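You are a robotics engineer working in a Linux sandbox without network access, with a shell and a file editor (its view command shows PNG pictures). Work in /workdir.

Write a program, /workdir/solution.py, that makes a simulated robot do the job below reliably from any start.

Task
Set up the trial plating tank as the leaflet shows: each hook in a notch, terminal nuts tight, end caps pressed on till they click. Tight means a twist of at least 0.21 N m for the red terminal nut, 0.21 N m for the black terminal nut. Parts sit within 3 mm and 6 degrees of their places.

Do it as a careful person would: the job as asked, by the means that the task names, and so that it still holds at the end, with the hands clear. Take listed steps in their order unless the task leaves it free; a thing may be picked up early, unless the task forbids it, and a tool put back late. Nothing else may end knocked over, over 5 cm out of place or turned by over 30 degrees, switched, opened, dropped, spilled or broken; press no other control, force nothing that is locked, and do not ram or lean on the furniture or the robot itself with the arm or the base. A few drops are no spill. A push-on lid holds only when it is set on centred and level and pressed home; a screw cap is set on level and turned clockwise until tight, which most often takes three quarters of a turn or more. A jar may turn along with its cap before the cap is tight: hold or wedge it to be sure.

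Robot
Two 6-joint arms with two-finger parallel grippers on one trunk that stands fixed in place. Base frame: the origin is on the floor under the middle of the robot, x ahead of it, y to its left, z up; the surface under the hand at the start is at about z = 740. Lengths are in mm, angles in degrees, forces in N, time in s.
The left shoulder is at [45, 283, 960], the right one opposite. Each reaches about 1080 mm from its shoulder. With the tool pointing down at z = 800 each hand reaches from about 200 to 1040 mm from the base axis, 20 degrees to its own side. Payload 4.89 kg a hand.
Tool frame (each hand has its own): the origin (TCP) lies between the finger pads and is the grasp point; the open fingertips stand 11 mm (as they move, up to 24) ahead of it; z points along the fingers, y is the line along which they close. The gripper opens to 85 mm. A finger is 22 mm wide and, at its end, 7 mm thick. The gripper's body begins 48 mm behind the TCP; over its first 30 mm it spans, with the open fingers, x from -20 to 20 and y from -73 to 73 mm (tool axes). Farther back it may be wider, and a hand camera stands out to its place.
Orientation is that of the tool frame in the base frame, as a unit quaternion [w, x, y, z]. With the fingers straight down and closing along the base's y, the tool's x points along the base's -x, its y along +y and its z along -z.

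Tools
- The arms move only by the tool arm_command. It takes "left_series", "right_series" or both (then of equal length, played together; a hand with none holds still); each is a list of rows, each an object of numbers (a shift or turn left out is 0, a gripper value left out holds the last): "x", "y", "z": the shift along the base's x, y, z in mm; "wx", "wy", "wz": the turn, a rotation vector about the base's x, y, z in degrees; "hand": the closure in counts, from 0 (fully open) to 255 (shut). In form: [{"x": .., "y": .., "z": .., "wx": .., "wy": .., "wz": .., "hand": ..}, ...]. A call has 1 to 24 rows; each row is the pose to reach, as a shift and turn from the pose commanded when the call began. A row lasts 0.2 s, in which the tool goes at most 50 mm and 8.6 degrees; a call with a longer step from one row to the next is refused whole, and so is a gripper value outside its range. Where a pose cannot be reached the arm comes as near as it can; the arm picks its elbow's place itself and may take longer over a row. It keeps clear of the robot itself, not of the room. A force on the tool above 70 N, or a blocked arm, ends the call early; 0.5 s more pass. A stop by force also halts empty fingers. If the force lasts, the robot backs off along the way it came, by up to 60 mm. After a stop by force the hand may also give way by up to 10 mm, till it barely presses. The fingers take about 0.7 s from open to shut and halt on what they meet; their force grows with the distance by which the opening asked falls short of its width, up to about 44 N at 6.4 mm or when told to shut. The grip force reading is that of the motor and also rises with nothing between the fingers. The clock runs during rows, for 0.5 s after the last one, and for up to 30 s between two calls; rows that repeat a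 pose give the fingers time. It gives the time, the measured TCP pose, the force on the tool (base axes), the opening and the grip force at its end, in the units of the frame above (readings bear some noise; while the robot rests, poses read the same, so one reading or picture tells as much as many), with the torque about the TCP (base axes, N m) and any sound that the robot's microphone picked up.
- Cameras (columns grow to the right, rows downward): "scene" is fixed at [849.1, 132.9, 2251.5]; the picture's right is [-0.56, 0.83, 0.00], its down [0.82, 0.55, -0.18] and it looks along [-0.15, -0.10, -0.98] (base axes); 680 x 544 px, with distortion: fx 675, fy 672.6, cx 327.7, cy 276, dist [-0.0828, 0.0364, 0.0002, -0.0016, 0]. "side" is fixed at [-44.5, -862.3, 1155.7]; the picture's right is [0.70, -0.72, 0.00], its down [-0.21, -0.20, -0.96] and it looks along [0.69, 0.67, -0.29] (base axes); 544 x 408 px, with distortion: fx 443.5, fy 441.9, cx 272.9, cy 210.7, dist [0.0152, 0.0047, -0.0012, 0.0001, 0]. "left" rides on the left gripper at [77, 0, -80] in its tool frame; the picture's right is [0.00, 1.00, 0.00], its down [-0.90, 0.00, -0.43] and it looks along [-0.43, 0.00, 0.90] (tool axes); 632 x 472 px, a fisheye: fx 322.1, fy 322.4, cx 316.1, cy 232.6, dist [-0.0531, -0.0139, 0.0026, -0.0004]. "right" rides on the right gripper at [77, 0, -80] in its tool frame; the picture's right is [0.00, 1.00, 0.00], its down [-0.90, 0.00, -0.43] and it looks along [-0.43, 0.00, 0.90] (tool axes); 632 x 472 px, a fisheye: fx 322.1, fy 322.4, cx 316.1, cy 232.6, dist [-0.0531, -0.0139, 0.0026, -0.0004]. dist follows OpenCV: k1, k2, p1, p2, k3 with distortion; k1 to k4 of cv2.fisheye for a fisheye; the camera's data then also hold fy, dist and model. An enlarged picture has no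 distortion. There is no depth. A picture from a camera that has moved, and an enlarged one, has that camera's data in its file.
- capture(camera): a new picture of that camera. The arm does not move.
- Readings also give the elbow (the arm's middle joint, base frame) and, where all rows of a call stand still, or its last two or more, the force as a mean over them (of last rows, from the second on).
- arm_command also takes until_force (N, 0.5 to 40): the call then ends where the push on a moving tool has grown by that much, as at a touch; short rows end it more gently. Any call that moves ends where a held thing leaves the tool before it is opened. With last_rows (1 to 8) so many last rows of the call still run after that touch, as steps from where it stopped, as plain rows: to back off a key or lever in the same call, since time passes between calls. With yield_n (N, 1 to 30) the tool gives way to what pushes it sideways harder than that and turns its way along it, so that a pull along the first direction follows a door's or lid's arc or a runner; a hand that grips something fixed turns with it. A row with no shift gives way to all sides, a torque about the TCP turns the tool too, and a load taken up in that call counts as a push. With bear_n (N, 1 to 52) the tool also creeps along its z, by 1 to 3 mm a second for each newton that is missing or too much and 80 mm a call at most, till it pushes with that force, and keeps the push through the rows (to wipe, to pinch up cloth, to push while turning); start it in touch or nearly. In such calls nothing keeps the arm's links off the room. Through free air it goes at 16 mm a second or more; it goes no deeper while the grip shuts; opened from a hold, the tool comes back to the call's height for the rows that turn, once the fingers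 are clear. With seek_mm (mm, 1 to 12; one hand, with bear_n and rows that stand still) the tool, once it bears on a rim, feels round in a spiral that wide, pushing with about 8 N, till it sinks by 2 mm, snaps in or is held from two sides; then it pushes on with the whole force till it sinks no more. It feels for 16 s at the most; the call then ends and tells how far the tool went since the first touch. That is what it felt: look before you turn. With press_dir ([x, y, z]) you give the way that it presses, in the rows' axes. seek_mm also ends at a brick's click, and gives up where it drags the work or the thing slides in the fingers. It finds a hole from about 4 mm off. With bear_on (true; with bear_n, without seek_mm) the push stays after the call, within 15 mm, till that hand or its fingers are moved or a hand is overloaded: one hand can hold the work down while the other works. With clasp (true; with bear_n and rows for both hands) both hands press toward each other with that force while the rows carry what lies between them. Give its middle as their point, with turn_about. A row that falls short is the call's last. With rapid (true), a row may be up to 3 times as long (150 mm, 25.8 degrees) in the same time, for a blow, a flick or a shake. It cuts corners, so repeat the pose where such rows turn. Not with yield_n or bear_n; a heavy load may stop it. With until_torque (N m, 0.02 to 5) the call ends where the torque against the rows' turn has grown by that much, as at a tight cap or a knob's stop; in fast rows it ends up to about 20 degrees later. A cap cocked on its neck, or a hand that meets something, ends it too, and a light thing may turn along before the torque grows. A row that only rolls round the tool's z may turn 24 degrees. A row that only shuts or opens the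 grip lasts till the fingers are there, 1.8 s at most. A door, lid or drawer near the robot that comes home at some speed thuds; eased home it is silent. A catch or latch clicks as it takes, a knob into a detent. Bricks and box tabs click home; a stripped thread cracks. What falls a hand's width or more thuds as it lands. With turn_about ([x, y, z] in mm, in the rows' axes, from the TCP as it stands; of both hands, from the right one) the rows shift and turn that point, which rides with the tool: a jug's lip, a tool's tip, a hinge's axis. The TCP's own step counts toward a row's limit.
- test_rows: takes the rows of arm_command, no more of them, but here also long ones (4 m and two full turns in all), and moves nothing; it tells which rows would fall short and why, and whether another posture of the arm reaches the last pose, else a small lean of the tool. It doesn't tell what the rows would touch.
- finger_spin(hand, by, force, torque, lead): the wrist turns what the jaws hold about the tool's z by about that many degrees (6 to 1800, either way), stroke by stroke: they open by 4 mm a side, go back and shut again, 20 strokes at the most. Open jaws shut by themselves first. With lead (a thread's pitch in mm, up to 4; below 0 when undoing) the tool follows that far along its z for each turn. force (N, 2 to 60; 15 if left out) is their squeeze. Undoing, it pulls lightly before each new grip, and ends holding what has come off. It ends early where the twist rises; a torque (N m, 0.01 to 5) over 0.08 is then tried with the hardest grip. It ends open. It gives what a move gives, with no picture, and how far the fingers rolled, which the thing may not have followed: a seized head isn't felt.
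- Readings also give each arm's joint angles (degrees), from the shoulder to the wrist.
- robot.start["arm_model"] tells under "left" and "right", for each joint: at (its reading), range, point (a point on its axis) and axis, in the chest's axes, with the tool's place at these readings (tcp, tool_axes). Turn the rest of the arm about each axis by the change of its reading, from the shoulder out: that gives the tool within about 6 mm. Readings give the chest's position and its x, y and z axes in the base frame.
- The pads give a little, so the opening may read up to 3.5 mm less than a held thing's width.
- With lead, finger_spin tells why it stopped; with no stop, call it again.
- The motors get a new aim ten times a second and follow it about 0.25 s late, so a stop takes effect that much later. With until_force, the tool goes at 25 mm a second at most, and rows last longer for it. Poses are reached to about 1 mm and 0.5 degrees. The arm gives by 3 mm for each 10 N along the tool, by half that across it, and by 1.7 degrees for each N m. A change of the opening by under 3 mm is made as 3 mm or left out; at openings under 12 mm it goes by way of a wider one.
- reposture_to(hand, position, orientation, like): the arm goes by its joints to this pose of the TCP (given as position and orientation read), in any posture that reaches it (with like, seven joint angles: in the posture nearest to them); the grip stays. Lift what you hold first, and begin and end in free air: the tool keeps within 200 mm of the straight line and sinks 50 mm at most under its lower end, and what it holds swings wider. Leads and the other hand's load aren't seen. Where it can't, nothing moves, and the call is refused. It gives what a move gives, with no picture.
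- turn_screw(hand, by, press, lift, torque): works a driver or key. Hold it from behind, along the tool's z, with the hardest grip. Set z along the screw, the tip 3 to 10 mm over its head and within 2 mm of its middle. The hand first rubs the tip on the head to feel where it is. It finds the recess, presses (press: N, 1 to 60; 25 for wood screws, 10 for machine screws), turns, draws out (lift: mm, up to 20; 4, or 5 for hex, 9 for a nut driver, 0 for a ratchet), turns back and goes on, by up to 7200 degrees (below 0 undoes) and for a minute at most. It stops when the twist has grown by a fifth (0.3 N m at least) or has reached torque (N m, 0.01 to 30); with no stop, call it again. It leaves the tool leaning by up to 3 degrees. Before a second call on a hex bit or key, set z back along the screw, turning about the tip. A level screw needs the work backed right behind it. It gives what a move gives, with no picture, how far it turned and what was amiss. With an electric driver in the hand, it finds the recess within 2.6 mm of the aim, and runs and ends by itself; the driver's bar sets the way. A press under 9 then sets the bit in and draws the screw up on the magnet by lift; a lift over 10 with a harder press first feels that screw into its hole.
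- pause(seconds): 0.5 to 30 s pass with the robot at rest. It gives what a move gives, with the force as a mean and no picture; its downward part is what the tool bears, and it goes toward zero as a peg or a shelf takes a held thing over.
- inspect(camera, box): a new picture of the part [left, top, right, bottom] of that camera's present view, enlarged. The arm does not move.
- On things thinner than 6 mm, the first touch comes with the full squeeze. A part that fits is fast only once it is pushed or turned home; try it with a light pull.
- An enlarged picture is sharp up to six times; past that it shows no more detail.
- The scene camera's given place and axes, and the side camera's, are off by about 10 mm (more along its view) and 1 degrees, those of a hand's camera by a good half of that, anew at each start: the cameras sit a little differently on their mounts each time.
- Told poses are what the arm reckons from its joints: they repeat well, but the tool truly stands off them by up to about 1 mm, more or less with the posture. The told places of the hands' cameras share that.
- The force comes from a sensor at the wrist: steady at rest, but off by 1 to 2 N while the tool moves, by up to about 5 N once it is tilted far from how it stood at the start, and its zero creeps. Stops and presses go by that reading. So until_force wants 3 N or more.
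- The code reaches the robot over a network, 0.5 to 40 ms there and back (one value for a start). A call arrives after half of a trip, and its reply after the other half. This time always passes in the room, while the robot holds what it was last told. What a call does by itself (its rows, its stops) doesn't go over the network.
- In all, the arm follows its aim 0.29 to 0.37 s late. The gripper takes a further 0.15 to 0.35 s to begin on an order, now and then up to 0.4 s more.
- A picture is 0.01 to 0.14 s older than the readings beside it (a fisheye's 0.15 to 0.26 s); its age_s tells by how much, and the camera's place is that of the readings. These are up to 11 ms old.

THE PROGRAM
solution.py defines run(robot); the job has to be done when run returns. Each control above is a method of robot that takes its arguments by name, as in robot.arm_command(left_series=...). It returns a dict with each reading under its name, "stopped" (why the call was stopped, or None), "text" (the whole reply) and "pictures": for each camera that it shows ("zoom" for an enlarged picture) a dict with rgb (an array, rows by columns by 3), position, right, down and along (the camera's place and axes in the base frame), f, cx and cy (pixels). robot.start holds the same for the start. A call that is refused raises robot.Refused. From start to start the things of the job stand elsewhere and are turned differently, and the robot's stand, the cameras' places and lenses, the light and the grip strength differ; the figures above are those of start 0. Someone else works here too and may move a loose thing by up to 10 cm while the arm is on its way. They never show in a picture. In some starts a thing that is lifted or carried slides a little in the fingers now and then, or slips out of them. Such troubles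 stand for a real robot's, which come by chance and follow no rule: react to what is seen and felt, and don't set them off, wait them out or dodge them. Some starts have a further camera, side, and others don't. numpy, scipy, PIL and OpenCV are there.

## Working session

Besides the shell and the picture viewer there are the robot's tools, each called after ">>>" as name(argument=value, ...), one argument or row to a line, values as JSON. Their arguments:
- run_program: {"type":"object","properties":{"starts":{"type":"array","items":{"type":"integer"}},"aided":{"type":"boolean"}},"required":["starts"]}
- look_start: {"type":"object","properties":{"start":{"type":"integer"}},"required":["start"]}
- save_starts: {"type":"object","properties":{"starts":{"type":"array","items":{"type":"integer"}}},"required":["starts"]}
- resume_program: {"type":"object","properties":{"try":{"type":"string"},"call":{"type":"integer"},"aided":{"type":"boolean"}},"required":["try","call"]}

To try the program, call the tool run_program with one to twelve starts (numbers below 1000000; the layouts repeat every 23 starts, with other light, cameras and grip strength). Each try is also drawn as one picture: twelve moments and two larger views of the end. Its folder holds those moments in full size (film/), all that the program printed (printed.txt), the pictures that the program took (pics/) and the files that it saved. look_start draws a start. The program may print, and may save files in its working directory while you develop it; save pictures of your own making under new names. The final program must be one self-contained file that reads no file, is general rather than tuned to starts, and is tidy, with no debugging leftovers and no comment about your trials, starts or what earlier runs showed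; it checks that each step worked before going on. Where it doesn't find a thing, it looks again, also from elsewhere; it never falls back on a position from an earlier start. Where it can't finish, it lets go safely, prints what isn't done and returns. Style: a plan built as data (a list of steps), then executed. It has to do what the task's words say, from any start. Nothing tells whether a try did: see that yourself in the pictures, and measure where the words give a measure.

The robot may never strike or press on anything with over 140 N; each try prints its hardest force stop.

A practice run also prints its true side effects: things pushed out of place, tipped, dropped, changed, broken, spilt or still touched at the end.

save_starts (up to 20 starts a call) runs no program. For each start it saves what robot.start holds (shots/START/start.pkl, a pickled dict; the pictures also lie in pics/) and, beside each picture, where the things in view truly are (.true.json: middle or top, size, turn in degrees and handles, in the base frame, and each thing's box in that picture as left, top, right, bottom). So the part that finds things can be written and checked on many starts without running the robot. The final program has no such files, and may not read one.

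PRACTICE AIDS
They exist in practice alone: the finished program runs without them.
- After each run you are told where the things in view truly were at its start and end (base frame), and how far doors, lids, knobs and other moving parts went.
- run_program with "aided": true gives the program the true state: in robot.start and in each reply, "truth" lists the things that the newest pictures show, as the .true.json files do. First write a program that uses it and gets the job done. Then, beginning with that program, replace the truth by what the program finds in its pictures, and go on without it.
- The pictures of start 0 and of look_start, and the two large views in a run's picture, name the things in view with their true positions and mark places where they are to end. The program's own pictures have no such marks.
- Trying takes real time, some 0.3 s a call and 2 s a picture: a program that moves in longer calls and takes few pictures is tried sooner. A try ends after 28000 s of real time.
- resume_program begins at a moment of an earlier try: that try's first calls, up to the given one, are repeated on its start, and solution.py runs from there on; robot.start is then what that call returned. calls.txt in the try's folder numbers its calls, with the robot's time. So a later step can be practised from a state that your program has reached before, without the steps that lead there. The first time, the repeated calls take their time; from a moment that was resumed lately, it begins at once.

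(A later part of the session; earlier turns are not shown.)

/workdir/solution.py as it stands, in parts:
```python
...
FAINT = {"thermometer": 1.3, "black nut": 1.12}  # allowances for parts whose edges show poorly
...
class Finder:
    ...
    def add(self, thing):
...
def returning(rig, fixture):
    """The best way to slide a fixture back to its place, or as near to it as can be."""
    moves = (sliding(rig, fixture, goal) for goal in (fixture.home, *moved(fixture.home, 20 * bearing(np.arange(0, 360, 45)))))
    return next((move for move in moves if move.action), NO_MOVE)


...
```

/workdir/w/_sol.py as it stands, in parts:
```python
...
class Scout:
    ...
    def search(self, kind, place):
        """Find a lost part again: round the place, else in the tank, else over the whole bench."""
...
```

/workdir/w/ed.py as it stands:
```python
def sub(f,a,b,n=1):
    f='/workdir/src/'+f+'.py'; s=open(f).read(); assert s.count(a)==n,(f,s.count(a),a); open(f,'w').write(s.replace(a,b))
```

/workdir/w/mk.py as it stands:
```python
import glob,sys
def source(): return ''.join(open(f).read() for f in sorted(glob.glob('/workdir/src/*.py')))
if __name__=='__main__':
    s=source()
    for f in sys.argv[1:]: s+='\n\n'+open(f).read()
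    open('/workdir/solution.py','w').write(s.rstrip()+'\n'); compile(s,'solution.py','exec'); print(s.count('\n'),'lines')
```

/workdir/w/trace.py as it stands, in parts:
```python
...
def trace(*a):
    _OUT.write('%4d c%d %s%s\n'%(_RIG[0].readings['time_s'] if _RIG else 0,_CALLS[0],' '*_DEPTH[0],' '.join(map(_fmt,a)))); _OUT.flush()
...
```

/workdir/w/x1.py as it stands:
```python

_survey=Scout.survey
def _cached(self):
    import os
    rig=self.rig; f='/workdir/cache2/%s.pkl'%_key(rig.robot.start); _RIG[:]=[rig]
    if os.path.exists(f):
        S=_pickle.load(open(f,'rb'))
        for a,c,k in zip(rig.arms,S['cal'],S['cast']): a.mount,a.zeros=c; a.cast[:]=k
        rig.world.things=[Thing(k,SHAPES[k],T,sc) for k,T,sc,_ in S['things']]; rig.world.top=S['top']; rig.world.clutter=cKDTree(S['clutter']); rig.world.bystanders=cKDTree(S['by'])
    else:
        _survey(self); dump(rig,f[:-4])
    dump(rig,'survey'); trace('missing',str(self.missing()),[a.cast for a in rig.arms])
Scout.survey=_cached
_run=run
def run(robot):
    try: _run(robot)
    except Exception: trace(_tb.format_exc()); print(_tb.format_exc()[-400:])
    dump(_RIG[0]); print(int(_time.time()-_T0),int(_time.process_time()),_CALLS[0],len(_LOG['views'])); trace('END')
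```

```bash
cd /workdir && sed -n '/^def grip_sites/,/^def grips/p' src/70_grips.py; cat > w/q19.py <<'EOF'
import glob,re,collections
C=collections.defaultdict(lambda:[0,0,0])
for f in sorted(glob.glob('/workdir/runs/02[4789]*/trace.txt')+glob.glob('/workdir/runs/03*/trace.txt')):
    key=None; took=False
    for l in open(f):
        m=re.search(r'> pick pick ([a-z ]+) [lr] c\S+ w(\d+) tip\[(-?\d+), (-?\d+), (-?\d+)\] rel(\d+)',l)
        if m:
            k=m.group(1).split()[-1]; key=(k,int(m.group(2)),int(m.group(5)) if k in('cap','nut','bar') else int(m.group(5))//10*10,int(m.group(6))//30*30 if k in('cap','nut') else 0); continue
        if key and '! pick' in l: C[key][1]+=1; key=None
        elif key and 'LOAD' in l: C[key][2]+=1; key=None
        elif key and re.search('> (seat|put_down|hand_over)',l): C[key][0]+=1; key=None
for k,v in sorted(C.items()):
    if v[1]+v[2]>1 or k[0] in('cap','nut') and v[1]+v[2]: print(k,v)
EOF
python3 w/q19.py
```

```text
def grip_sites(kind):
    """Where a part may be pinched: a point between the pads, the axes along which they may close, the width."""
    if kind in HANGERS:
        thickness = np.ptp(SHAPES[kind].boxes[-1, :, 1])
        return ([((0, y, z), [EX], 20) for y, z in ((0, 6), (2, -4), (9.7, -14), (9.7, -24))]
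                + [((0, 9.8, z), [EX], 38) for z in (-47, -65, -88)]
                + [((0, 0, 0), [EY], 23.4)] + [((0, 9.8, z), [EY], thickness) for z in (-55, -85)])
    if kind in BARS:
        ridges = SHAPES[kind].boxes[3:, :, 0].mean(1)
        return ([((x, 0, 7), [EY], 13.2) for x in (0, -12, 12, -24, 24, -38, 38, -65, 65)]
                + [((x, 0, 7.5), [EZ], 15) for x in ridges])
    if kind in SMALL:
        height, width = SHAPES[kind].bounds[1, 2], 2 * SHAPES[kind].bounds[1, 0]
        return [((0, 0, 0.62 * height), ALL_ROUND, width), ((0, 0, height / 2), [EZ], height)]
    head, rod = {"heater": (26, 13.6), "thermometer": (32, 5.9), "air pipe": (24, 7.8)}[kind]
    return [((0, 0, 18 if kind == "heater" else 9), ALL_ROUND, head)] + [((0, 0, z), ALL_ROUND[::2], rod) for z in (-30, -60)]


def opens_round(shape, holds, opening, margin):
    """At which holds the open fingers get round a shape with that much to spare."""
    balls, free = gripper_balls(opening, True), np.ones(len(holds), bool)
    for back in (0, 10, 22, 45):
        free[free] = (shape.distance(apply(holds[free] @ shift(z=-back), balls[:, :3])) - balls[:, 3]).min(1) >= margin
    return free


def looseness(kind, holds, width):
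    """A cost for each hold, from how little of the pads touches the part; infinite if it cannot be had."""
    shape, tip = SHAPES[kind], finger_reach(width)
    pad = np.array([(x, 0, tip - z) for x in range(-10, 11, 2) for z in np.r_[0.5:8, 9:36:2]])
    touch = np.all([shape.distance(apply(holds, pad + EY * side * (width / 2 - 0.5))) < 0 for side in SIDES], 0)
    weight = touch / np.maximum(touch.sum(1, keepdims=True), 1)
    centre = weight @ pad
    grasp = np.sqrt((weight * norm(pad - centre[:, None]) ** 2).sum(1)) + 0.1
    bite = (touch * (tip - pad[:, 2])).max(1) + 0.1
    lever = norm(apply(inverse(holds), shape.middle[None])[:, 0] - centre)
    cost = 7 / bite + (0.12 if kind in BARS else 0.025) * lever / grasp + 0.08 * np.abs(centre[:, 0])
    cost += 1.5 * (width < 3) + (kind in BARS) * np.minimum((lever / 28) ** 2, 1.5)
    usable = bite > 2
    usable[usable] = opens_round(shape, holds[usable], width + NARROW_GAPE, 2.5)
    return np.where(usable, cost, np.inf)


@cache
def grips(kind):
('anode', 20, 0, 0) [43, 3, 0]
('anode', 38, -90, 0) [14, 2, 0]
('anode', 38, -50, 0) [111, 5, 0]
('bar', 13, 1, 0) [9, 3, 0]
('bar', 13, 4, 0) [12, 2, 0]
('cap', 18, 7, 0) [128, 3, 0]
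('cap', 18, 12, 60) [5, 1, 0]
('cap', 18, 13, 0) [0, 5, 0]
('nut', 22, 11, 90) [2, 9, 0]
('nut', 27, 7, 0) [156, 9, 1]
('nut', 27, 11, 30) [0, 1, 0]
('nut', 27, 13, 30) [1, 1, 0]
('nut', 27, 14, 60) [0, 1, 0]
('panel', 20, 0, 0) [40, 2, 0]
('panel', 38, -70, 0) [18, 2, 0]
('panel', 38, -50, 0) [71, 4, 0]
('thermometer', 32, 0, 0) [16, 3, 0]
```

```bash
cd /workdir && for f in runs/02[4789]*/trace.txt; do awk -v F=${f:5:12} '/> pick pick .* nut . c.* w22/{if(s) print s; s=F" "$2" "$6" "$9" "$11$12$13" "$15" "$19; n=0; next} s&&/sight|touch|shut/{s=s" |"$3" "$4" "$5} s&&/! pick|> put_down|> hand_over|> seat|> pick/{print s" => "$3" "$4; s=""}' $f; done | cut -c1-170; echo; for f in runs/02[4789]*/trace.txt; do awk -v F=${f:5:12} '/> pick pick .* nut . c.* w27 tip.0, 0, 7/{s=F" "$2" "$6" "$9" "$16$17$18; n=0; next} s&&/sight|touch|shut|= find/{s=s" |"$3" "$4" "$5" "$6" "$7" "$8" "$9} s&&/! pick/{print s; s=""} s&&/> put_down|> hand_over|> seat|> pick/{s=""}' $f; done | cut -c1-200
```

```text
024_start48/ c531 black c10.1 tip[1,-4,11] tilt15 black |sight True 0.57 |touch 8 16.07 => ! pick
024_start48/ c549 black c11.1 tip[4,-6,11] tilt30 black |sight True 0.56 |touch 8 23.34 => ! pick
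024_start48/ c568 black c12.3 tip[0,-1,11] tilt15 black |sight True 0.53 |touch 8 13.44 => ! pick
024_start48/ c593 black c13.2 tip[1,-1,11] tilt45 black |sight True 0.53 |touch 8 24.53 => ! pick
024_start48/ c611 black c14.2 tip[-1,2,11] tilt15 black |sight True 0.56 |touch 8 9.86 => ! pick
024_start48/ c629 black c14.9 tip[5,-5,11] tilt45 black |sight True 0.57 |touch 8 29.88 => ! pick
024_start51/ c521 red c12.9 tip[0,-7,11] tilt0 back |sight True 0.52 => > hand_over
028_start71/ c1284 black c10.4 tip[0,-1,11] tilt15 black |sight False 0.33
028_start71/ c1297 black c10.3 tip[0,-1,11] tilt15 black |sight False 0.30 |touch 8 12.70 => ! pick
028_start71/ c1336 black c11.7 tip[0,-1,11] tilt15 black |sight False 0.31
028_start71/ c1350 black c11.7 tip[-1,2,11] tilt30 black |sight False 0.30 |touch 8 14.06 => ! pick
028_start71/ c1384 black c12.6 tip[2,-7,11] tilt15 black |sight True 0.34 |touch 8 13.77 => ! pick
028_start74/ c489 red c12.9 tip[0,-7,11] tilt0 back |sight True 0.51 => > hand_over

024_start47/ c870 black c0.8 at[437,-358,740] |sight True 0.44 [0.1, 0.0, 0.1] n32 |shut 0.00      |= find [<black nut [488, -353, 751]
024_start48/ c709 red c0.8 at[473,-110,740] |sight True 0.53 [-0.0, -0.4, 0.1] n47
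024_start52/ c706 red c0.8 at[631,85,739] |sight True 0.53 [0.6, -0.2, 0.1] n42 |shut 0.00      |= find [<red nut [660, 161, 750]
024_start53/ c413 black c0.8 at[669,-472,740] |sight True 0.56 [-0.1, 0.0, 0.0] n31 |shut 0.00      |= find [<black nut [621, -400, 751]
028_start70/ c481 red c0.8 at[443,-287,741] |sight True 0.55 [-1.3, -1.8, 0.1] n28
028_start70/ c711 red c1.5 at[350,-301,740] |sight True 0.56 [-0.5, -0.4, 0.1] n48
028_start71/ c1713 black c0.8 at[375,225,740] |sight True 0.58 [-0.6, -0.4, 0.1] n42 |shut 0.00      |= find [<black nut [302, 219, 751]
028_start72/ c817 red c0.8 at[827,-278,740] |sight True 0.51 [0.3, -0.1, 0.1] n42 |shut 0.00     
028_start73/ c482 red c1.3 at[262,-159,740] |sight True 0.57 [-0.2, -0.0, 0.1] n29 |shut 0.00      |= find [<red nut [292, -239, 751]
```

```bash
cd /workdir/w && cat > e_h.py <<'EOF'
from ed import sub
sub('70_grips','''    usable = bite > 2
''','''    usable = bite > (3 if kind == "cap" else 2)  # a cap's shoulder would wedge the fingertips up
''')
EOF
python3 e_h.py; cd ..; for s in 81 84 82 80; do python3 w/tr.py 029_start$s | sed 's/<g2 [^>]*>/<g>/g; s/<al [^>]*>//g; s/<ss True[^>]*>//g' | cut -c1-1500; done
```

```text
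029_start81 (cf)(cf)(cf)(cf)(cf)(cf)(cf)(cf)(cf)(comb)missing {'thermometer': 1} [[0.97,1.0,1.02] [1.05,1.0,0.97]] #-2 #-1 #0 ks1, #1(AGAIN)(SEARCH)(comb)[thermometer[898,392,807]z0.99 s0.70] ks0, #2 ks1, #3 ks0, #4 ks-0, #5 ks-0, #6 ks7,T #7 ks<g>8,T #8 ks8,T #9 ks4,* #10 ks4,* #11 ks3,* #12 khs0, #13 kr(cf) khs0, #14 khs-0, #15 khs-0, #16 k<sight F 0.14 n76>(cf(comb)[anode[793,-492,745]z0.22 s0.64] no)(reloc)[rack[771,-340,798]z1.0 s0.60] kr(cf) khs-0, #17 SLIDErack(reloc)(cf)(cf(comb)[anode[749,-240,750]z0.3 s0.69] no) khs0, #18 SLIDErack(reloc)(cf) SLIDErack(reloc)(cf) k<g>r(cf) ks6, #-1 SLIDErack(reloc) review(reloc) #-1 END@3552
029_start84 (cf)(cf)(cf)(cf)(cf)(cf)(cf)(cf)(cf) #-2 SLIDErack(reloc)(cf) k<shut 19.90><g>r(cf) #-1 SLIDErack(reloc) #0 ks<g>s0, #1 khs0, #2 ks-0, #3 ks1, #4 k(cf) k<t8:11>(cf)<c488 the fingers did not get hold of the cathode bar> k<t8:1>s1, #5 ks0, #6 ks8,T #7 ks8,T #8 ks8,T #9 ks4,* #10 ks3,* #11 ks4,* #12 k<DROP[351,-23,796]>(SEARCH)(comb)[panel[349,-41,744]z0.24 s0.61] khs-0, #13 k<DROP[711,-203,779]>(SEARCH)(comb)[panel[722,-206,752]z0.23 s0.59] ks6, #14 k<sight F 0.16 n68>(cf(comb)[panel[800,-288,746]z0.14 s0.69] no)(reloc) kr(cf) khs0, #15 ks<DROP[851,-206,948]>(SEARCH)(comb)[anode[794,-160,750]z0.01 s0.52] k<DROP[496,-258,786]>(SEARCH)(comb)[anode[497,-260,745]z0.22 s0.56] ks6, #16 khs0, #17 k<sight F 0.19 n92>(cf(comb)[anode[658,-376,749]z0.3 s0.70] no)(reloc)[rack[708,-259,797]z1.0 s0.65] kh<DROP[500,-151,910]>(SEARCH)(comb)[anode[427,-181,751]z-0.01 s0.63] khs-0, #18 k<shut 19.90><g>r(cf) khs-0, #-1 review(reloc) #-1 END@3125
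029_start82 (cf)(cf)(cf)(cf)(cf)(cf)(cf)(comb)(cf)(comb)(comb) #-2 SLIDErack(reloc)(cf) kr(cf) #-1 SLIDErack(reloc) #0 ks-1, #1 k<sight T 0.39 n8>hs-0, #2 ks0, #3 ks1, #4 ks1, #5 khs0, #6 ks8,T #7 k<sight F 0.18 n34>(cf(comb)[black nut[731,-661,751]z1.0 s0.62] no)(reloc) kr(cf) ks7,T #8 kr(cf) ks8,T #9 ks4,* #10 kr(cf) ks4,* #11 khs<g>4,* #12 khs2, #13 khs1, #14 ks3, #15 khs0, #16 khs-1, #17 khs-0, #18 k<sight F 0.64 n100>(cf) khs-1, #-1 review(reloc) #-1 END@3139
029_start80 (cf)(cf)(cf)(cf)(cf)(cf)(comb) #-2 #-1 #0 ks0, #1 k<t8:10>(cf)<c271 the fingers did not get hold of the thermometer> k<t8:10>(cf)<c290 the fingers did not get hold of the thermometer> khs-0, #2 ks0, #3 ks1, #4 ks1, #5 ks1, #6 ks8,T #7 ks8,T #8 ks8,T #9 ks4,* #10 k<sight F 0.00 n44>(cf) k<sight F 0.00 n45>r(cf) ks4,* #11 k<shut 17.90>r(cf) ks3,* #12 khs-0, #13 k<shut 20.50><g>r(cf) khs-0, #14 k<shut 19.80><g>r<c870 no free way for the right arm>r(cf(comb)[panel[390,193,744]z0.23 s0.68] no) khs0, #15 ks6, #16 k<sight F 0.01 n84>(cf(comb)[anode[867,-506,754]z0.0 s0.53] no)(reloc)[rack[777,-392,797]z1.0 s0.62] ks<g>7, #17 khs-0, #18 k<sight F 0.45 n96>(cf(comb)[anode[870,-390,744]z0.22 s0.67] no)(reloc) k<shut 19.80><g>r(cf) khs1, #-1 SLIDErack(reloc) review(reloc) #-1 END@3032
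```

```bash
cd /workdir && python3 w/mk.py && awk '{n=length($0); if(n>120)a++; if(n>125)b++; if(n>130)c++} END{print a,b,c}' solution.py; cat > w/lint.py <<'EOF'
import ast,re,collections,sys
src=open('/workdir/solution.py').read(); tree=ast.parse(src); words=collections.Counter(re.findall(r'[A-Za-z_]\w*',src))
used=collections.Counter()
for n in ast.walk(tree):
    if isinstance(n,ast.Name) and isinstance(n.ctx,ast.Load): used[n.id]+=1
    if isinstance(n,ast.Attribute) and isinstance(n.ctx,ast.Load): used[n.attr]+=1
defs=set()
for n in ast.walk(tree):
    if isinstance(n,(ast.FunctionDef,ast.ClassDef)): defs.add(n.name)
    if isinstance(n,ast.Attribute) and isinstance(n.ctx,ast.Store): defs.add(n.attr)
    if isinstance(n,ast.alias): defs.add((n.asname or n.name))
for n in tree.body:
    if isinstance(n,ast.Assign):
        defs|={x.id for t in n.targets for x in ast.walk(t) if isinstance(x,ast.Name)}
print('unused',[d for d in sorted(defs) if not used[d] and not d.startswith('__') and d!='run'])
top={n.name for n in tree.body if isinstance(n,(ast.FunctionDef,ast.ClassDef))}
for f in ast.walk(tree):
    if isinstance(f,ast.FunctionDef):
        st={x.id for x in ast.walk(f) if isinstance(x,ast.Name) and isinstance(x.ctx,ast.Store)}|{a.arg for a in f.args.args}
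        ld={x.id for x in ast.walk(f) if isinstance(x,ast.Name) and isinstance(x.ctx,ast.Load)}
        if st-ld-{'_','self'}: print(f.name,'unused',st-ld-{'_','self'})
        if st&top: print(f.name,'shadows',st&top)
EOF
python3 w/lint.py
```

```text
3003 lines
65 28 8
unused []
rectangle shadows {'corners'}
common_landmarks shadows {'alike'}
raise_lines shadows {'run'}
corner_guesses shadows {'alike'}
along_legs shadows {'corners'}
centring shadows {'run'}
slips shadows {'swings'}
__init__ shadows {'corners'}
passing shadows {'strain'}
ways shadows {'run'}
hand_over unused {'step'}
put_down unused {'step'}
seat unused {'part'}
```

```bash
cd /workdir && cp solution.py w/clean_ctx12.py && python3 w/mk.py w/trace.py w/x1.py
```

```text
3167 lines
```

>>> run_program(
  starts=[89,90,91,92,93,94,95,96,97,98,99,110],
)

```text
start 89: the program ran to its end; ended at 2940 s after 1360 calls; force stops 0; side effects: none; picture: runs/030_start89/film.png
truly, at the start (base frame, mm): trial tank middle [632.0, 19.0, 811.0], turned -89.0 degrees; anode bar middle [458.0, 209.0, 747.0], turned 93.0 degrees; nickel anode middle [803.0, -343.0, 745.0], turned 20.0 degrees; nickel anode middle [751.0, -395.0, 794.0], turned -124.0 degrees; cathode bar middle [648.0, 303.0, 761.0], turned -2.0 degrees; brass test panel middle [580.0, -184.0, 750.0], turned -113.0 degrees; brass test panel middle [470.0, -267.0, 744.0], turned 15.0 degrees; brass test panel middle [689.0, -351.0, 752.0], turned 96.0 degrees; anode bar middle [647.0, 261.0, 761.0], turned -2.0 degrees; nickel anode middle [779.0, -87.0, 745.0], turned -156.0 degrees; nickel anode middle [589.0, -277.0, 750.0], turned 108.0 degrees; immersion heater middle [680.0, 393.0, 820.0], turned -92.0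 degrees; stem thermometer middle [686.0, 504.0, 757.0], turned -122.0 degrees; air pipe middle [622.0, 395.0, 817.0], turned -92.0 degrees; red terminal nut middle [464.0, 28.0, 751.0], turned 16.0 degrees; end cap middle [564.0, -183.0, 749.0], turned 93.0 degrees
truly, at the end (base frame, mm): trial tank middle [631.0, 20.0, 811.0], turned -89.0 degrees; anode bar middle [657.0, 20.0, 870.0], turned 91.0 degrees; nickel anode middle [558.0, -21.0, 828.0], turned -89.0 degrees; nickel anode middle [557.0, 58.0, 828.0], turned -89.0 degrees; cathode bar middle [606.0, 19.0, 870.0], turned -89.0 degrees; brass test panel middle [606.0, 18.0, 828.0], turned -89.0 degrees; brass test panel middle [605.0, 80.0, 828.0], turned -87.0 degrees; brass test panel middle [607.0, -42.0, 828.0], turned -87.0 degrees; anode bar middle [557.0, 19.0, 870.0], turned -89.0 degrees; nickel anode middle [658.0, -20.0, 828.0], turned -89.0 degrees; nickel anode middle [656.0, 60.0, 828.0], turned -89.0 degrees; immersion heater middle [709.0, 91.0, 833.0], turned -91.0 degrees; stem thermometer middle [710.0, 21.0, 822.0], turned -80.0 degrees; air pipe middle [711.0, -49.0, 830.0], turned 110.0 degrees; red terminal nut middle [559.0, -107.0, 884.0], turned -86.0 degrees; end cap middle [654.0, 145.0, 882.0], turned 154.0 degrees
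The tank is set up.
2222 232 1360 310

start 90: the program ran to its end; ended at 2329 s after 994 calls; force stops 0; side effects: none; picture: runs/030_start90/film.png
truly, at the start (base frame, mm): trial tank middle [634.0, 32.0, 811.0], turned -87.0 degrees; anode bar middle [567.0, 239.0, 761.0], turned -6.0 degrees; nickel anode middle [431.0, 0.0, 745.0], turned -129.0 degrees; nickel anode middle [556.0, -320.0, 752.0], turned -66.0 degrees; cathode bar middle [576.0, 323.0, 761.0], turned -6.0 degrees; brass test panel middle [745.0, -300.0, 795.0], turned -108.0 degrees; brass test panel middle [398.0, -283.0, 744.0], turned -35.0 degrees; brass test panel middle [452.0, -365.0, 744.0], turned 32.0 degrees; anode bar middle [572.0, 281.0, 761.0], turned -6.0 degrees; nickel anode middle [799.0, -208.0, 745.0], turned 83.0 degrees; nickel anode middle [656.0, -415.0, 745.0], turned -106.0 degrees; immersion heater middle [667.0, 438.0, 820.0], turned -83.0 degrees; stem thermometer middle [745.0, 571.0, 796.0], turned 108.0 degrees; air pipe middle [610.0, 430.0, 817.0], turned -83.0 degrees; red terminal nut middle [414.0, 114.0, 751.0], turned -93.0 degrees; end cap middle [487.0, -84.0, 749.0], turned -27.0 degrees
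truly, at the end (base frame, mm): trial tank middle [634.0, 32.0, 811.0], turned -87.0 degrees; anode bar middle [660.0, 33.0, 870.0], turned -87.0 degrees; nickel anode middle [558.0, 66.0, 828.0], turned -86.0 degrees; nickel anode middle [658.0, 72.0, 828.0], turned -86.0 degrees; cathode bar middle [609.0, 30.0, 870.0], turned -87.0 degrees; brass test panel middle [612.0, -30.0, 828.0], turned -87.0 degrees; brass test panel middle [609.0, 29.0, 828.0], turned -86.0 degrees; brass test panel middle [606.0, 90.0, 828.0], turned -87.0 degrees; anode bar middle [560.0, 27.0, 870.0], turned -86.0 degrees; nickel anode middle [663.0, -7.0, 828.0], turned -86.0 degrees; nickel anode middle [563.0, -13.0, 828.0], turned -86.0 degrees; immersion heater middle [709.0, 107.0, 833.0], turned -88.0 degrees; stem thermometer middle [713.0, 36.0, 822.0], turned 44.0 degrees; air pipe middle [717.0, -34.0, 830.0], turned -147.0 degrees; red terminal nut middle [667.0, -92.0, 884.0], turned 167.0 degrees; end cap middle [652.0, 158.0, 882.0], turned 47.0 degrees
The tank is set up.
1824 156 994 217

start 91: the program ran to its end; ended at 2831 s after 1242 calls; force stops 0; side effects: none; picture: runs/030_start91/film.png
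truly, at the start (base frame, mm): trial tank middle [630.0, -91.0, 811.0], turned -90.0 degrees; anode bar middle [590.0, 118.0, 761.0], turned 2.0 degrees; nickel anode middle [440.0, -119.0, 745.0], turned -79.0 degrees; nickel anode middle [772.0, -472.0, 749.0], turned -149.0 degrees; cathode bar middle [664.0, 214.0, 761.0], turned 8.0 degrees; brass test panel middle [557.0, -293.0, 744.0], turned 129.0 degrees; brass test panel middle [503.0, -225.0, 744.0], turned 51.0 degrees; brass test panel middle [844.0, -327.0, 744.0], turned 95.0 degrees; anode bar middle [589.0, 160.0, 761.0], turned 2.0 degrees; nickel anode middle [733.0, -368.0, 748.0], turned 157.0 degrees; nickel anode middle [475.0, -364.0, 745.0], turned 15.0 degrees; immersion heater middle [716.0, 340.0, 820.0], turned -75.0 degrees; stem thermometer middle [561.0, 309.0, 808.0], turned -144.0 degrees; air pipe middle [660.0, 326.0, 817.0], turned -75.0 degrees; red terminal nut middle [784.0, -133.0, 751.0], turned 87.0 degrees; end cap middle [432.0, -65.0, 749.0], turned 76.0 degrees
truly, at the end (base frame, mm): trial tank middle [626.0, -91.0, 811.0], turned -90.0 degrees; anode bar middle [652.0, -91.0, 870.0], turned 89.0 degrees; nickel anode middle [551.0, -131.0, 828.0], turned -91.0 degrees; nickel anode middle [652.0, -51.0, 828.0], turned -90.0 degrees; cathode bar middle [602.0, -90.0, 870.0], turned -91.0 degrees; brass test panel middle [602.0, -30.0, 828.0], turned -90.0 degrees; brass test panel middle [601.0, -150.0, 828.0], turned -91.0 degrees; brass test panel middle [602.0, -91.0, 828.0], turned -91.0 degrees; anode bar middle [552.0, -90.0, 870.0], turned -91.0 degrees; nickel anode middle [652.0, -132.0, 828.0], turned -91.0 degrees; nickel anode middle [552.0,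 -50.0, 828.0], turned -91.0 degrees; immersion heater middle [706.0, -21.0, 833.0], turned -94.0 degrees; stem thermometer middle [705.0, -91.0, 822.0], turned 43.0 degrees; air pipe middle [704.0, -161.0, 830.0], turned -91.0 degrees; red terminal nut middle [651.0, -216.0, 884.0], turned -75.0 degrees; end cap middle [553.0, 35.0, 882.0], turned -165.0 degrees
The tank is set up.
2092 191 1242 277

start 92: the program ran to its end; ended at 2818 s after 1285 calls; force stops 0; side effects: none; picture: runs/030_start92/film.png
truly, at the start (base frame, mm): trial tank middle [613.0, -80.0, 811.0], turned 164.0 degrees; anode bar middle [657.0, 114.0, 761.0], turned 3.0 degrees; nickel anode middle [704.0, -585.0, 745.0], turned 16.0 degrees; nickel anode middle [797.0, -400.0, 750.0], turned -27.0 degrees; cathode bar middle [651.0, 382.0, 747.0], turned 175.0 degrees; brass test panel middle [486.0, -243.0, 744.0], turned 143.0 degrees; brass test panel middle [742.0, -289.0, 752.0], turned -88.0 degrees; brass test panel middle [477.0, -428.0, 744.0], turned 84.0 degrees; anode bar middle [654.0, 156.0, 761.0], turned 3.0 degrees; nickel anode middle [615.0, -500.0, 745.0], turned 51.0 degrees; nickel anode middle [736.0, -419.0, 753.0], turned -169.0 degrees; immersion heater middle [714.0, 290.0, 820.0], turned -87.0 degrees; stem thermometer middle [725.0, 227.0, 757.0], turned 51.0 degrees; air pipe middle [656.0, 287.0, 817.0], turned -87.0 degrees; red terminal nut middle [605.0, -284.0, 751.0], turned 76.0 degrees; end cap middle [414.0, -171.0, 749.0], turned 114.0 degrees
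truly, at the end (base frame, mm): trial tank middle [613.0, -80.0, 811.0], turned 164.0 degrees; anode bar middle [634.0, -9.0, 870.0], turned 163.0 degrees; nickel anode middle [596.0, 3.0, 828.0], turned 163.0 degrees; nickel anode middle [567.0, -94.0, 828.0], turned 164.0 degrees; cathode bar middle [620.0, -57.0, 870.0], turned 163.0 degrees; brass test panel middle [620.0, -56.0, 828.0], turned 164.0 degrees; brass test panel middle [562.0, -39.0, 828.0], turned 163.0 degrees; brass test panel middle [678.0, -75.0, 828.0], turned 163.0 degrees; anode bar middle [605.0, -105.0, 870.0], turned 164.0 degrees; nickel anode middle [673.0, -21.0, 828.0], turned 163.0 degrees; nickel anode middle [644.0, -116.0, 828.0], turned 164.0 degrees; immersion heater middle [658.0, -175.0, 833.0], turned 162.0 degrees; stem thermometer middle [590.0, -156.0, 822.0], turned 154.0 degrees; air pipe middle [523.0, -136.0, 830.0], turned -117.0 degrees; red terminal nut middle [485.0, -69.0, 884.0], turned -51.0 degrees; end cap middle [725.0, -140.0, 882.0], turned -134.0 degrees
The tank is set up.
2010 163 1285 290

start 93: the program ran to its end; ended at 3126 s after 1384 calls; force stops 0; side effects: none; picture: runs/030_start93/film.png
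truly, at the start (base frame, mm): trial tank middle [621.0, -179.0, 811.0], turned -93.0 degrees; anode bar middle [661.0, 22.0, 761.0], turned 8.0 degrees; nickel anode middle [768.0, -179.0, 745.0], turned -11.0 degrees; nickel anode middle [507.0, -483.0, 745.0], turned 153.0 degrees; cathode bar middle [649.0, 105.0, 761.0], turned 8.0 degrees; brass test panel middle [467.0, -106.0, 761.0], turned -99.0 degrees; brass test panel middle [745.0, -472.0, 750.0], turned -129.0 degrees; brass test panel middle [522.0, -407.0, 752.0], turned 78.0 degrees; anode bar middle [655.0, 63.0, 761.0], turned 8.0 degrees; nickel anode middle [764.0, -362.0, 779.0], turned -93.0 degrees; nickel anode middle [699.0, -401.0, 750.0], turned -100.0 degrees; immersion heater middle [624.0, 236.0, 820.0], turned -80.0 degrees; stem thermometer middle [716.0, 343.0, 762.0], turned -50.0 degrees; air pipe middle [567.0, 226.0, 817.0], turned -80.0 degrees; red terminal nut middle [442.0, -288.0, 751.0], turned 117.0 degrees; end cap middle [397.0, -133.0, 749.0], turned -99.0 degrees
truly, at the end (base frame, mm): trial tank middle [621.0, -179.0, 811.0], turned -93.0 degrees; anode bar middle [647.0, -180.0, 870.0], turned 87.0 degrees; nickel anode middle [545.0, -216.0, 828.0], turned -92.0 degrees; nickel anode middle [549.0, -136.0, 828.0], turned -92.0 degrees; cathode bar middle [596.0, -178.0, 870.0], turned 87.0 degrees; brass test panel middle [593.0, -238.0, 828.0], turned -93.0 degrees; brass test panel middle [596.0, -178.0, 828.0], turned -91.0 degrees; brass test panel middle [599.0, -118.0, 828.0], turned -93.0 degrees; anode bar middle [547.0, -175.0, 870.0], turned 88.0 degrees; nickel anode middle [649.0, -141.0, 828.0], turned -93.0 degrees; nickel anode middle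 [645.0, -221.0, 828.0], turned -93.0 degrees; immersion heater middle [704.0, -113.0, 833.0], turned -95.0 degrees; stem thermometer middle [700.0, -182.0, 822.0], turned -54.0 degrees; air pipe middle [697.0, -252.0, 830.0], turned 88.0 degrees; red terminal nut middle [541.0, -300.0, 884.0], turned 116.0 degrees; end cap middle [591.0, -303.0, 882.0], turned -21.0 degrees
The tank is set up.
2269 238 1384 298

start 94: the program ran to its end; ended at 2848 s after 1236 calls; force stops 0; side effects: none; picture: runs/030_start94/film.png
truly, at the start (base frame, mm): trial tank middle [662.0, -75.0, 811.0], turned -90.0 degrees; anode bar middle [632.0, 137.0, 761.0], turned 5.0 degrees; nickel anode middle [822.0, -252.0, 787.0], turned 90.0 degrees; nickel anode middle [879.0, -381.0, 752.0], turned -134.0 degrees; cathode bar middle [624.0, 221.0, 761.0], turned 5.0 degrees; brass test panel middle [553.0, -451.0, 744.0], turned -77.0 degrees; brass test panel middle [663.0, -319.0, 747.0], turned -7.0 degrees; brass test panel middle [875.0, -485.0, 744.0], turned 105.0 degrees; anode bar middle [637.0, 378.0, 747.0], turned -170.0 degrees; nickel anode middle [617.0, -416.0, 745.0], turned -139.0 degrees; nickel anode middle [801.0, -414.0, 754.0], turned 162.0 degrees; immersion heater middle [753.0, 300.0, 820.0], turned -90.0 degrees; stem thermometer middle [637.0, 300.0, 808.0], turned -90.0 degrees; air pipe middle [695.0, 300.0, 817.0], turned -90.0 degrees; red terminal nut middle [473.0, -111.0, 751.0], turned -59.0 degrees; end cap middle [423.0, -145.0, 749.0], turned 25.0 degrees
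truly, at the end (base frame, mm): trial tank middle [662.0, -75.0, 811.0], turned -90.0 degrees; anode bar middle [588.0, -74.0, 870.0], turned -90.0 degrees; nickel anode middle [688.0, -36.0, 828.0], turned -90.0 degrees; nickel anode middle [588.0, -115.0, 828.0], turned -90.0 degrees; cathode bar middle [638.0, -76.0, 870.0], turned -90.0 degrees; brass test panel middle [638.0, -77.0, 828.0], turned -90.0 degrees; brass test panel middle [637.0, -136.0, 828.0], turned -90.0 degrees; brass test panel middle [638.0, -15.0, 828.0], turned -90.0 degrees; anode bar middle [687.0, -76.0, 870.0], turned -90.0 degrees; nickel anode middle [589.0, -33.0, 828.0], turned -90.0 degrees; nickel anode middle [687.0, -117.0, 828.0], turned -90.0 degrees; immersion heater middle [742.0, -6.0, 833.0], turned -91.0 degrees; stem thermometer middle [741.0, -75.0, 822.0], turned -154.0 degrees; air pipe middle [741.0, -146.0, 830.0], turned 93.0 degrees; red terminal nut middle [687.0, -200.0, 884.0], turned -162.0 degrees; end cap middle [588.0, 50.0, 882.0], turned 140.0 degrees
The tank is set up.
2098 170 1236 268

start 95: the program ran to its end; ended at 459 s after 241 calls; force stops 0; side effects: none; picture: runs/030_start95/film.png
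truly, at the start (base frame, mm): trial tank middle [583.0, 51.0, 811.0], turned -4.0 degrees; anode bar middle [720.0, 207.0, 761.0], turned -2.0 degrees; nickel anode middle [588.0, -171.0, 745.0], turned -158.0 degrees; nickel anode middle [539.0, -198.0, 745.0], turned -29.0 degrees; cathode bar middle [721.0, 320.0, 747.0], turned -2.0 degrees; brass test panel middle [585.0, -415.0, 744.0], turned -45.0 degrees; brass test panel middle [867.0, -409.0, 754.0], turned 49.0 degrees; brass test panel middle [552.0, -304.0, 744.0], turned 117.0 degrees; anode bar middle [575.0, 267.0, 757.0], turned 177.0 degrees; nickel anode middle [739.0, -466.0, 745.0], turned 11.0 degrees; nickel anode middle [733.0, -399.0, 745.0], turned 98.0 degrees; immersion heater middle [702.0, 398.0, 820.0], turned -87.0 degrees; stem thermometer middle [765.0, 522.0, 796.0], turned 124.0 degrees; air pipe middle [645.0, 394.0, 817.0], turned -87.0 degrees; red terminal nut middle [389.0, -35.0, 751.0], turned 60.0 degrees; end cap middle [495.0, -64.0, 749.0], turned 158.0 degrees
truly, at the end (base frame, mm): trial tank middle [583.0, 51.0, 811.0], turned -4.0 degrees; anode bar middle [720.0, 207.0, 761.0], turned -2.0 degrees; nickel anode middle [588.0, -171.0, 745.0], turned -158.0 degrees; nickel anode middle [539.0, -198.0, 745.0], turned -29.0 degrees; cathode bar middle [721.0, 320.0, 747.0], turned -2.0 degrees; brass test panel middle [585.0, -415.0, 744.0], turned -45.0 degrees; brass test panel middle [867.0, -409.0, 754.0], turned 49.0 degrees; brass test panel middle [552.0, -304.0, 744.0], turned 117.0 degrees; anode bar middle [575.0, 267.0, 757.0], turned 177.0 degrees; nickel anode middle [739.0, -466.0, 745.0], turned 11.0 degrees; nickel anode middle [733.0,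 -399.0, 745.0], turned 98.0 degrees; immersion heater middle [702.0, 398.0, 820.0], turned -87.0 degrees; stem thermometer middle [765.0, 522.0, 796.0], turned 124.0 degrees; air pipe middle [645.0, 394.0, 817.0], turned -87.0 degrees; red terminal nut middle [389.0, -35.0, 751.0], turned 60.0 degrees; end cap middle [495.0, -64.0, 749.0], turned 158.0 degrees
Stopped early: no heater can be got at.
Not done: heater in its hole, thermometer in its hole, air pipe in its hole, front anode bar, cathode bar, back anode bar, front red nut, black nut, back red nut, front end cap, middle end cap, back end cap, panel at -60 mm, panel at 0 mm, panel at 60 mm, front anode at -40 mm, front anode at 40 mm, back anode at -40 mm, back anode at 40 mm.
1257 596 241 78

start 96: the program ran to its end; ended at 2557 s after 1060 calls; force stops 0; side effects: none; picture: runs/030_start96/film.png
truly, at the start (base frame, mm): trial tank middle [650.0, -12.0, 811.0], turned -87.0 degrees; anode bar middle [572.0, 171.0, 758.0], turned -178.0 degrees; nickel anode middle [483.0, -395.0, 745.0], turned -99.0 degrees; nickel anode middle [830.0, -361.0, 745.0], turned -26.0 degrees; cathode bar middle [729.0, 289.0, 747.0], turned 179.0 degrees; brass test panel middle [506.0, -188.0, 744.0], turned 40.0 degrees; brass test panel middle [529.0, -299.0, 744.0], turned 120.0 degrees; brass test panel middle [420.0, -130.0, 754.0], turned -101.0 degrees; anode bar middle [702.0, 218.0, 761.0], turned 0.0 degrees; nickel anode middle [598.0, -361.0, 745.0], turned -3.0 degrees; nickel anode middle [720.0, -237.0, 751.0], turned 78.0 degrees; immersion heater middle [737.0, 366.0, 820.0], turned -92.0 degrees; stem thermometer middle [858.0, 462.0, 796.0], turned 67.0 degrees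; air pipe middle [679.0, 368.0, 817.0], turned -92.0 degrees; red terminal nut middle [527.0, 58.0, 753.0], turned 55.0 degrees; end cap middle [564.0, -226.0, 749.0], turned 4.0 degrees
truly, at the end (base frame, mm): trial tank middle [650.0, -12.0, 811.0], turned -87.0 degrees; anode bar middle [675.0, -11.0, 870.0], turned 93.0 degrees; nickel anode middle [673.0, 28.0, 828.0], turned -86.0 degrees; nickel anode middle [573.0, 23.0, 828.0], turned -86.0 degrees; cathode bar middle [625.0, -13.0, 870.0], turned 93.0 degrees; brass test panel middle [624.0, -14.0, 828.0], turned -87.0 degrees; brass test panel middle [621.0, 46.0, 828.0], turned -87.0 degrees; brass test panel middle [628.0, -73.0, 828.0], turned -86.0 degrees; anode bar middle [575.0, -16.0, 870.0], turned -87.0 degrees; nickel anode middle [578.0, -56.0, 828.0], turned -88.0 degrees; nickel anode middle [677.0, -52.0, 828.0], turned -87.0 degrees; immersion heater middle [725.0, 62.0, 833.0], turned -88.0 degrees; stem thermometer middle [728.0, -8.0, 822.0], turned 66.0 degrees; air pipe middle [732.0, -78.0, 830.0], turned 100.0 degrees; red terminal nut middle [682.0, -135.0, 884.0], turned -44.0 degrees; end cap middle [668.0, 114.0, 882.0], turned -107.0 degrees
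The tank is set up.
1917 159 1060 229

start 97: the program ran to its end; ended at 3067 s after 1427 calls; force stops 0; side effects: none; picture: runs/030_start97/film.png
truly, at the start (base frame, mm): trial tank middle [626.0, -68.0, 811.0], turned -91.0 degrees; anode bar middle [461.0, -3.0, 747.0], turned 96.0 degrees; nickel anode middle [800.0, -487.0, 745.0], turned 12.0 degrees; nickel anode middle [724.0, -545.0, 745.0], turned 68.0 degrees; cathode bar middle [676.0, 218.0, 761.0], turned -4.0 degrees; brass test panel middle [382.0, -375.0, 744.0], turned -47.0 degrees; brass test panel middle [598.0, -306.0, 747.0], turned -167.0 degrees; brass test panel middle [810.0, -323.0, 744.0], turned 100.0 degrees; anode bar middle [673.0, 176.0, 761.0], turned -4.0 degrees; nickel anode middle [559.0, -372.0, 745.0], turned -179.0 degrees; nickel anode middle [444.0, -260.0, 745.0], turned -164.0 degrees; immersion heater middle [659.0, 329.0, 820.0], turned -101.0 degrees; stem thermometer middle [776.0, 315.0, 750.0], turned 32.0 degrees; air pipe middle [602.0, 340.0, 817.0], turned -101.0 degrees; red terminal nut middle [463.0, -194.0, 751.0], turned 93.0 degrees; end cap middle [388.0, -177.0, 749.0], turned 74.0 degrees
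truly, at the end (base frame, mm): trial tank middle [626.0, -68.0, 811.0], turned -91.0 degrees; anode bar middle [651.0, -68.0, 870.0], turned -91.0 degrees; nickel anode middle [552.0, -27.0, 828.0], turned -90.0 degrees; nickel anode middle [651.0, -29.0, 828.0], turned -91.0 degrees; cathode bar middle [602.0, -68.0, 870.0], turned -91.0 degrees; brass test panel middle [603.0, -8.0, 828.0], turned -91.0 degrees; brass test panel middle [600.0, -128.0, 828.0], turned -91.0 degrees; brass test panel middle [601.0, -68.0, 828.0], turned -90.0 degrees; anode bar middle [552.0, -67.0, 870.0], turned 89.0 degrees; nickel anode middle [651.0, -109.0, 828.0], turned -91.0 degrees; nickel anode middle [551.0, -107.0, 828.0], turned -91.0 degrees; immersion heater middle [706.0, 0.0, 833.0], turned -90.0 degrees; stem thermometer middle [705.0, -69.0, 822.0], turned 68.0 degrees; air pipe middle [704.0, -139.0, 830.0], turned -94.0 degrees; red terminal nut middle [549.0, -192.0, 884.0], turned 65.0 degrees; end cap middle [654.0, 56.0, 882.0], turned -163.0 degrees
The tank is set up.
2261 280 1427 341

start 98: the program ran to its end; ended at 3833 s after 1824 calls; force stops 0; side effects: none; picture: runs/030_start98/film.png
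truly, at the start (base frame, mm): trial tank middle [825.0, 30.0, 811.0], turned -90.0 degrees; anode bar middle [851.0, 237.0, 761.0], turned 6.0 degrees; nickel anode middle [1048.0, -312.0, 745.0], turned 72.0 degrees; nickel anode middle [650.0, -37.0, 745.0], turned -112.0 degrees; cathode bar middle [843.0, 320.0, 761.0], turned 6.0 degrees; brass test panel middle [970.0, -71.0, 744.0], turned -19.0 degrees; brass test panel middle [1005.0, -412.0, 761.0], turned 74.0 degrees; brass test panel middle [744.0, -191.0, 744.0], turned -160.0 degrees; anode bar middle [847.0, 279.0, 761.0], turned 6.0 degrees; nickel anode middle [769.0, -327.0, 745.0], turned -20.0 degrees; nickel anode middle [939.0, -406.0, 798.0], turned -139.0 degrees; immersion heater middle [916.0, 431.0, 820.0], turned -80.0 degrees; stem thermometer middle [804.0, 475.0, 796.0], turned 62.0 degrees; air pipe middle [859.0, 420.0, 817.0], turned -80.0 degrees; red terminal nut middle [631.0, 84.0, 751.0], turned 78.0 degrees; end cap middle [671.0, -151.0, 749.0], turned 176.0 degrees
truly, at the end (base frame, mm): trial tank middle [824.0, 30.0, 811.0], turned -90.0 degrees; anode bar middle [849.0, 30.0, 870.0], turned 90.0 degrees; nickel anode middle [850.0, 70.0, 828.0], turned -90.0 degrees; nickel anode middle [750.0, -10.0, 828.0], turned -90.0 degrees; cathode bar middle [800.0, 30.0, 870.0], turned -90.0 degrees; brass test panel middle [800.0, 91.0, 828.0], turned -90.0 degrees; brass test panel middle [800.0, -29.0, 828.0], turned -90.0 degrees; brass test panel middle [800.0, 31.0, 828.0], turned -90.0 degrees; anode bar middle [750.0, 31.0, 870.0], turned -90.0 degrees; nickel anode middle [751.0, 71.0, 828.0], turned -89.0 degrees; nickel anode middle [849.0, -9.0, 828.0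], turned -90.0 degrees; immersion heater middle [903.0, 100.0, 833.0], turned -90.0 degrees; stem thermometer middle [904.0, 31.0, 822.0], turned -38.0 degrees; air pipe middle [903.0, -40.0, 830.0], turned -121.0 degrees; red terminal nut middle [850.0, -95.0, 884.0], turned -26.0 degrees; end cap middle [750.0, 155.0, 882.0], turned -179.0 degrees
The tank is set up.
2918 661 1824 434

start 99: the program ran to its end; ended at 2692 s after 1183 calls; force stops 0; side effects: none; picture: runs/030_start99/film.png
truly, at the start (base frame, mm): trial tank middle [735.0, -118.0, 811.0], turned -88.0 degrees; anode bar middle [732.0, 71.0, 761.0], turned 2.0 degrees; nickel anode middle [766.0, -602.0, 745.0], turned -49.0 degrees; nickel anode middle [707.0, -375.0, 750.0], turned 126.0 degrees; cathode bar middle [729.0, 155.0, 761.0], turned 2.0 degrees; brass test panel middle [532.0, -474.0, 744.0], turned -108.0 degrees; brass test panel middle [564.0, -233.0, 744.0], turned 67.0 degrees; brass test panel middle [876.0, -325.0, 744.0], turned -164.0 degrees; anode bar middle [731.0, 113.0, 761.0], turned 2.0 degrees; nickel anode middle [767.0, -422.0, 751.0], turned 88.0 degrees; nickel anode middle [872.0, -476.0, 745.0], turned 163.0 degrees; immersion heater middle [785.0, 249.0, 820.0], turned -103.0 degrees; stem thermometer middle [673.0, 334.0, 750.0], turned 107.0 degrees; air pipe middle [729.0, 262.0, 817.0], turned -103.0 degrees; red terminal nut middle [485.0, -158.0, 751.0], turned -97.0 degrees; end cap middle [659.0, -303.0, 749.0], turned 6.0 degrees
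truly, at the end (base frame, mm): trial tank middle [736.0, -117.0, 811.0], turned -89.0 degrees; anode bar middle [761.0, -116.0, 870.0], turned 92.0 degrees; nickel anode middle [661.0, -79.0, 828.0], turned -88.0 degrees; nickel anode middle [662.0, -159.0, 828.0], turned -89.0 degrees; cathode bar middle [712.0, -118.0, 870.0], turned 91.0 degrees; brass test panel middle [712.0, -118.0, 828.0], turned -89.0 degrees; brass test panel middle [710.0, -59.0, 828.0], turned -88.0 degrees; brass test panel middle [712.0, -178.0, 828.0], turned -90.0 degrees; anode bar middle [662.0, -119.0, 870.0], turned 91.0 degrees; nickel anode middle [762.0, -156.0, 828.0], turned -88.0 degrees; nickel anode middle [760.0, -76.0, 828.0], turned -88.0 degrees; immersion heater middle [813.0, -45.0, 833.0], turned -87.0 degrees; stem thermometer middle [816.0, -115.0, 822.0], turned 87.0 degrees; air pipe middle [817.0, -185.0, 830.0], turned 165.0 degrees; red terminal nut middle [665.0, -244.0, 884.0], turned 159.0 degrees; end cap middle [715.0, -242.0, 882.0], turned 97.0 degrees
The tank is set up.
2022 164 1183 261

start 110: the program ran to its end; ended at 3557 s after 1611 calls; force stops 0; side effects: sr wrench gold was pushed out of place; picture: runs/030_start110/film.png
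truly, at the start (base frame, mm): trial tank middle [670.0, -86.0, 811.0], turned -89.0 degrees; anode bar middle [663.0, 118.0, 761.0], turned 9.0 degrees; nickel anode middle [630.0, -436.0, 748.0], turned -106.0 degrees; nickel anode middle [764.0, -549.0, 745.0], turned 84.0 degrees; cathode bar middle [651.0, 202.0, 761.0], turned 9.0 degrees; brass test panel middle [449.0, -198.0, 744.0], turned -177.0 degrees; brass test panel middle [624.0, -353.0, 747.0], turned -138.0 degrees; brass test panel middle [732.0, -375.0, 750.0], turned -97.0 degrees; anode bar middle [657.0, 160.0, 761.0], turned 9.0 degrees; nickel anode middle [771.0, -281.0, 745.0], turned -144.0 degrees; nickel anode middle [551.0, -413.0, 759.0], turned -180.0 degrees; immersion heater middle [705.0, 305.0, 820.0], turned -89.0 degrees; stem thermometer middle [678.0, 406.0, 750.0], turned 123.0 degrees; air pipe middle [647.0, 304.0, 817.0], turned -89.0 degrees; red terminal nut middle [522.0, -119.0, 751.0], turned -56.0 degrees; end cap middle [503.0, -250.0, 749.0], turned 91.0 degrees
truly, at the end (base frame, mm): trial tank middle [670.0, -85.0, 811.0], turned -90.0 degrees; anode bar middle [696.0, -85.0, 870.0], turned -89.0 degrees; nickel anode middle [696.0, -44.0, 828.0], turned -89.0 degrees; nickel anode middle [596.0, -127.0, 828.0], turned -90.0 degrees; cathode bar middle [646.0, -86.0, 870.0], turned 90.0 degrees; brass test panel middle [646.0, -25.0, 828.0], turned -89.0 degrees; brass test panel middle [647.0, -147.0, 828.0], turned -90.0 degrees; brass test panel middle [646.0, -86.0, 828.0], turned -89.0 degrees; anode bar middle [596.0, -86.0, 870.0], turned -89.0 degrees; nickel anode middle [696.0, -126.0, 828.0], turned -89.0 degrees; nickel anode middle [596.0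, -46.0, 828.0], turned -90.0 degrees; immersion heater middle [748.0, -14.0, 833.0], turned -89.0 degrees; stem thermometer middle [750.0, -84.0, 822.0], turned -106.0 degrees; air pipe middle [749.0, -154.0, 830.0], turned -95.0 degrees; red terminal nut middle [697.0, -210.0, 884.0], turned -13.0 degrees; end cap middle [595.0, 39.0, 882.0], turned 109.0 degrees
The tank is set up.
2522 257 1611 356
```

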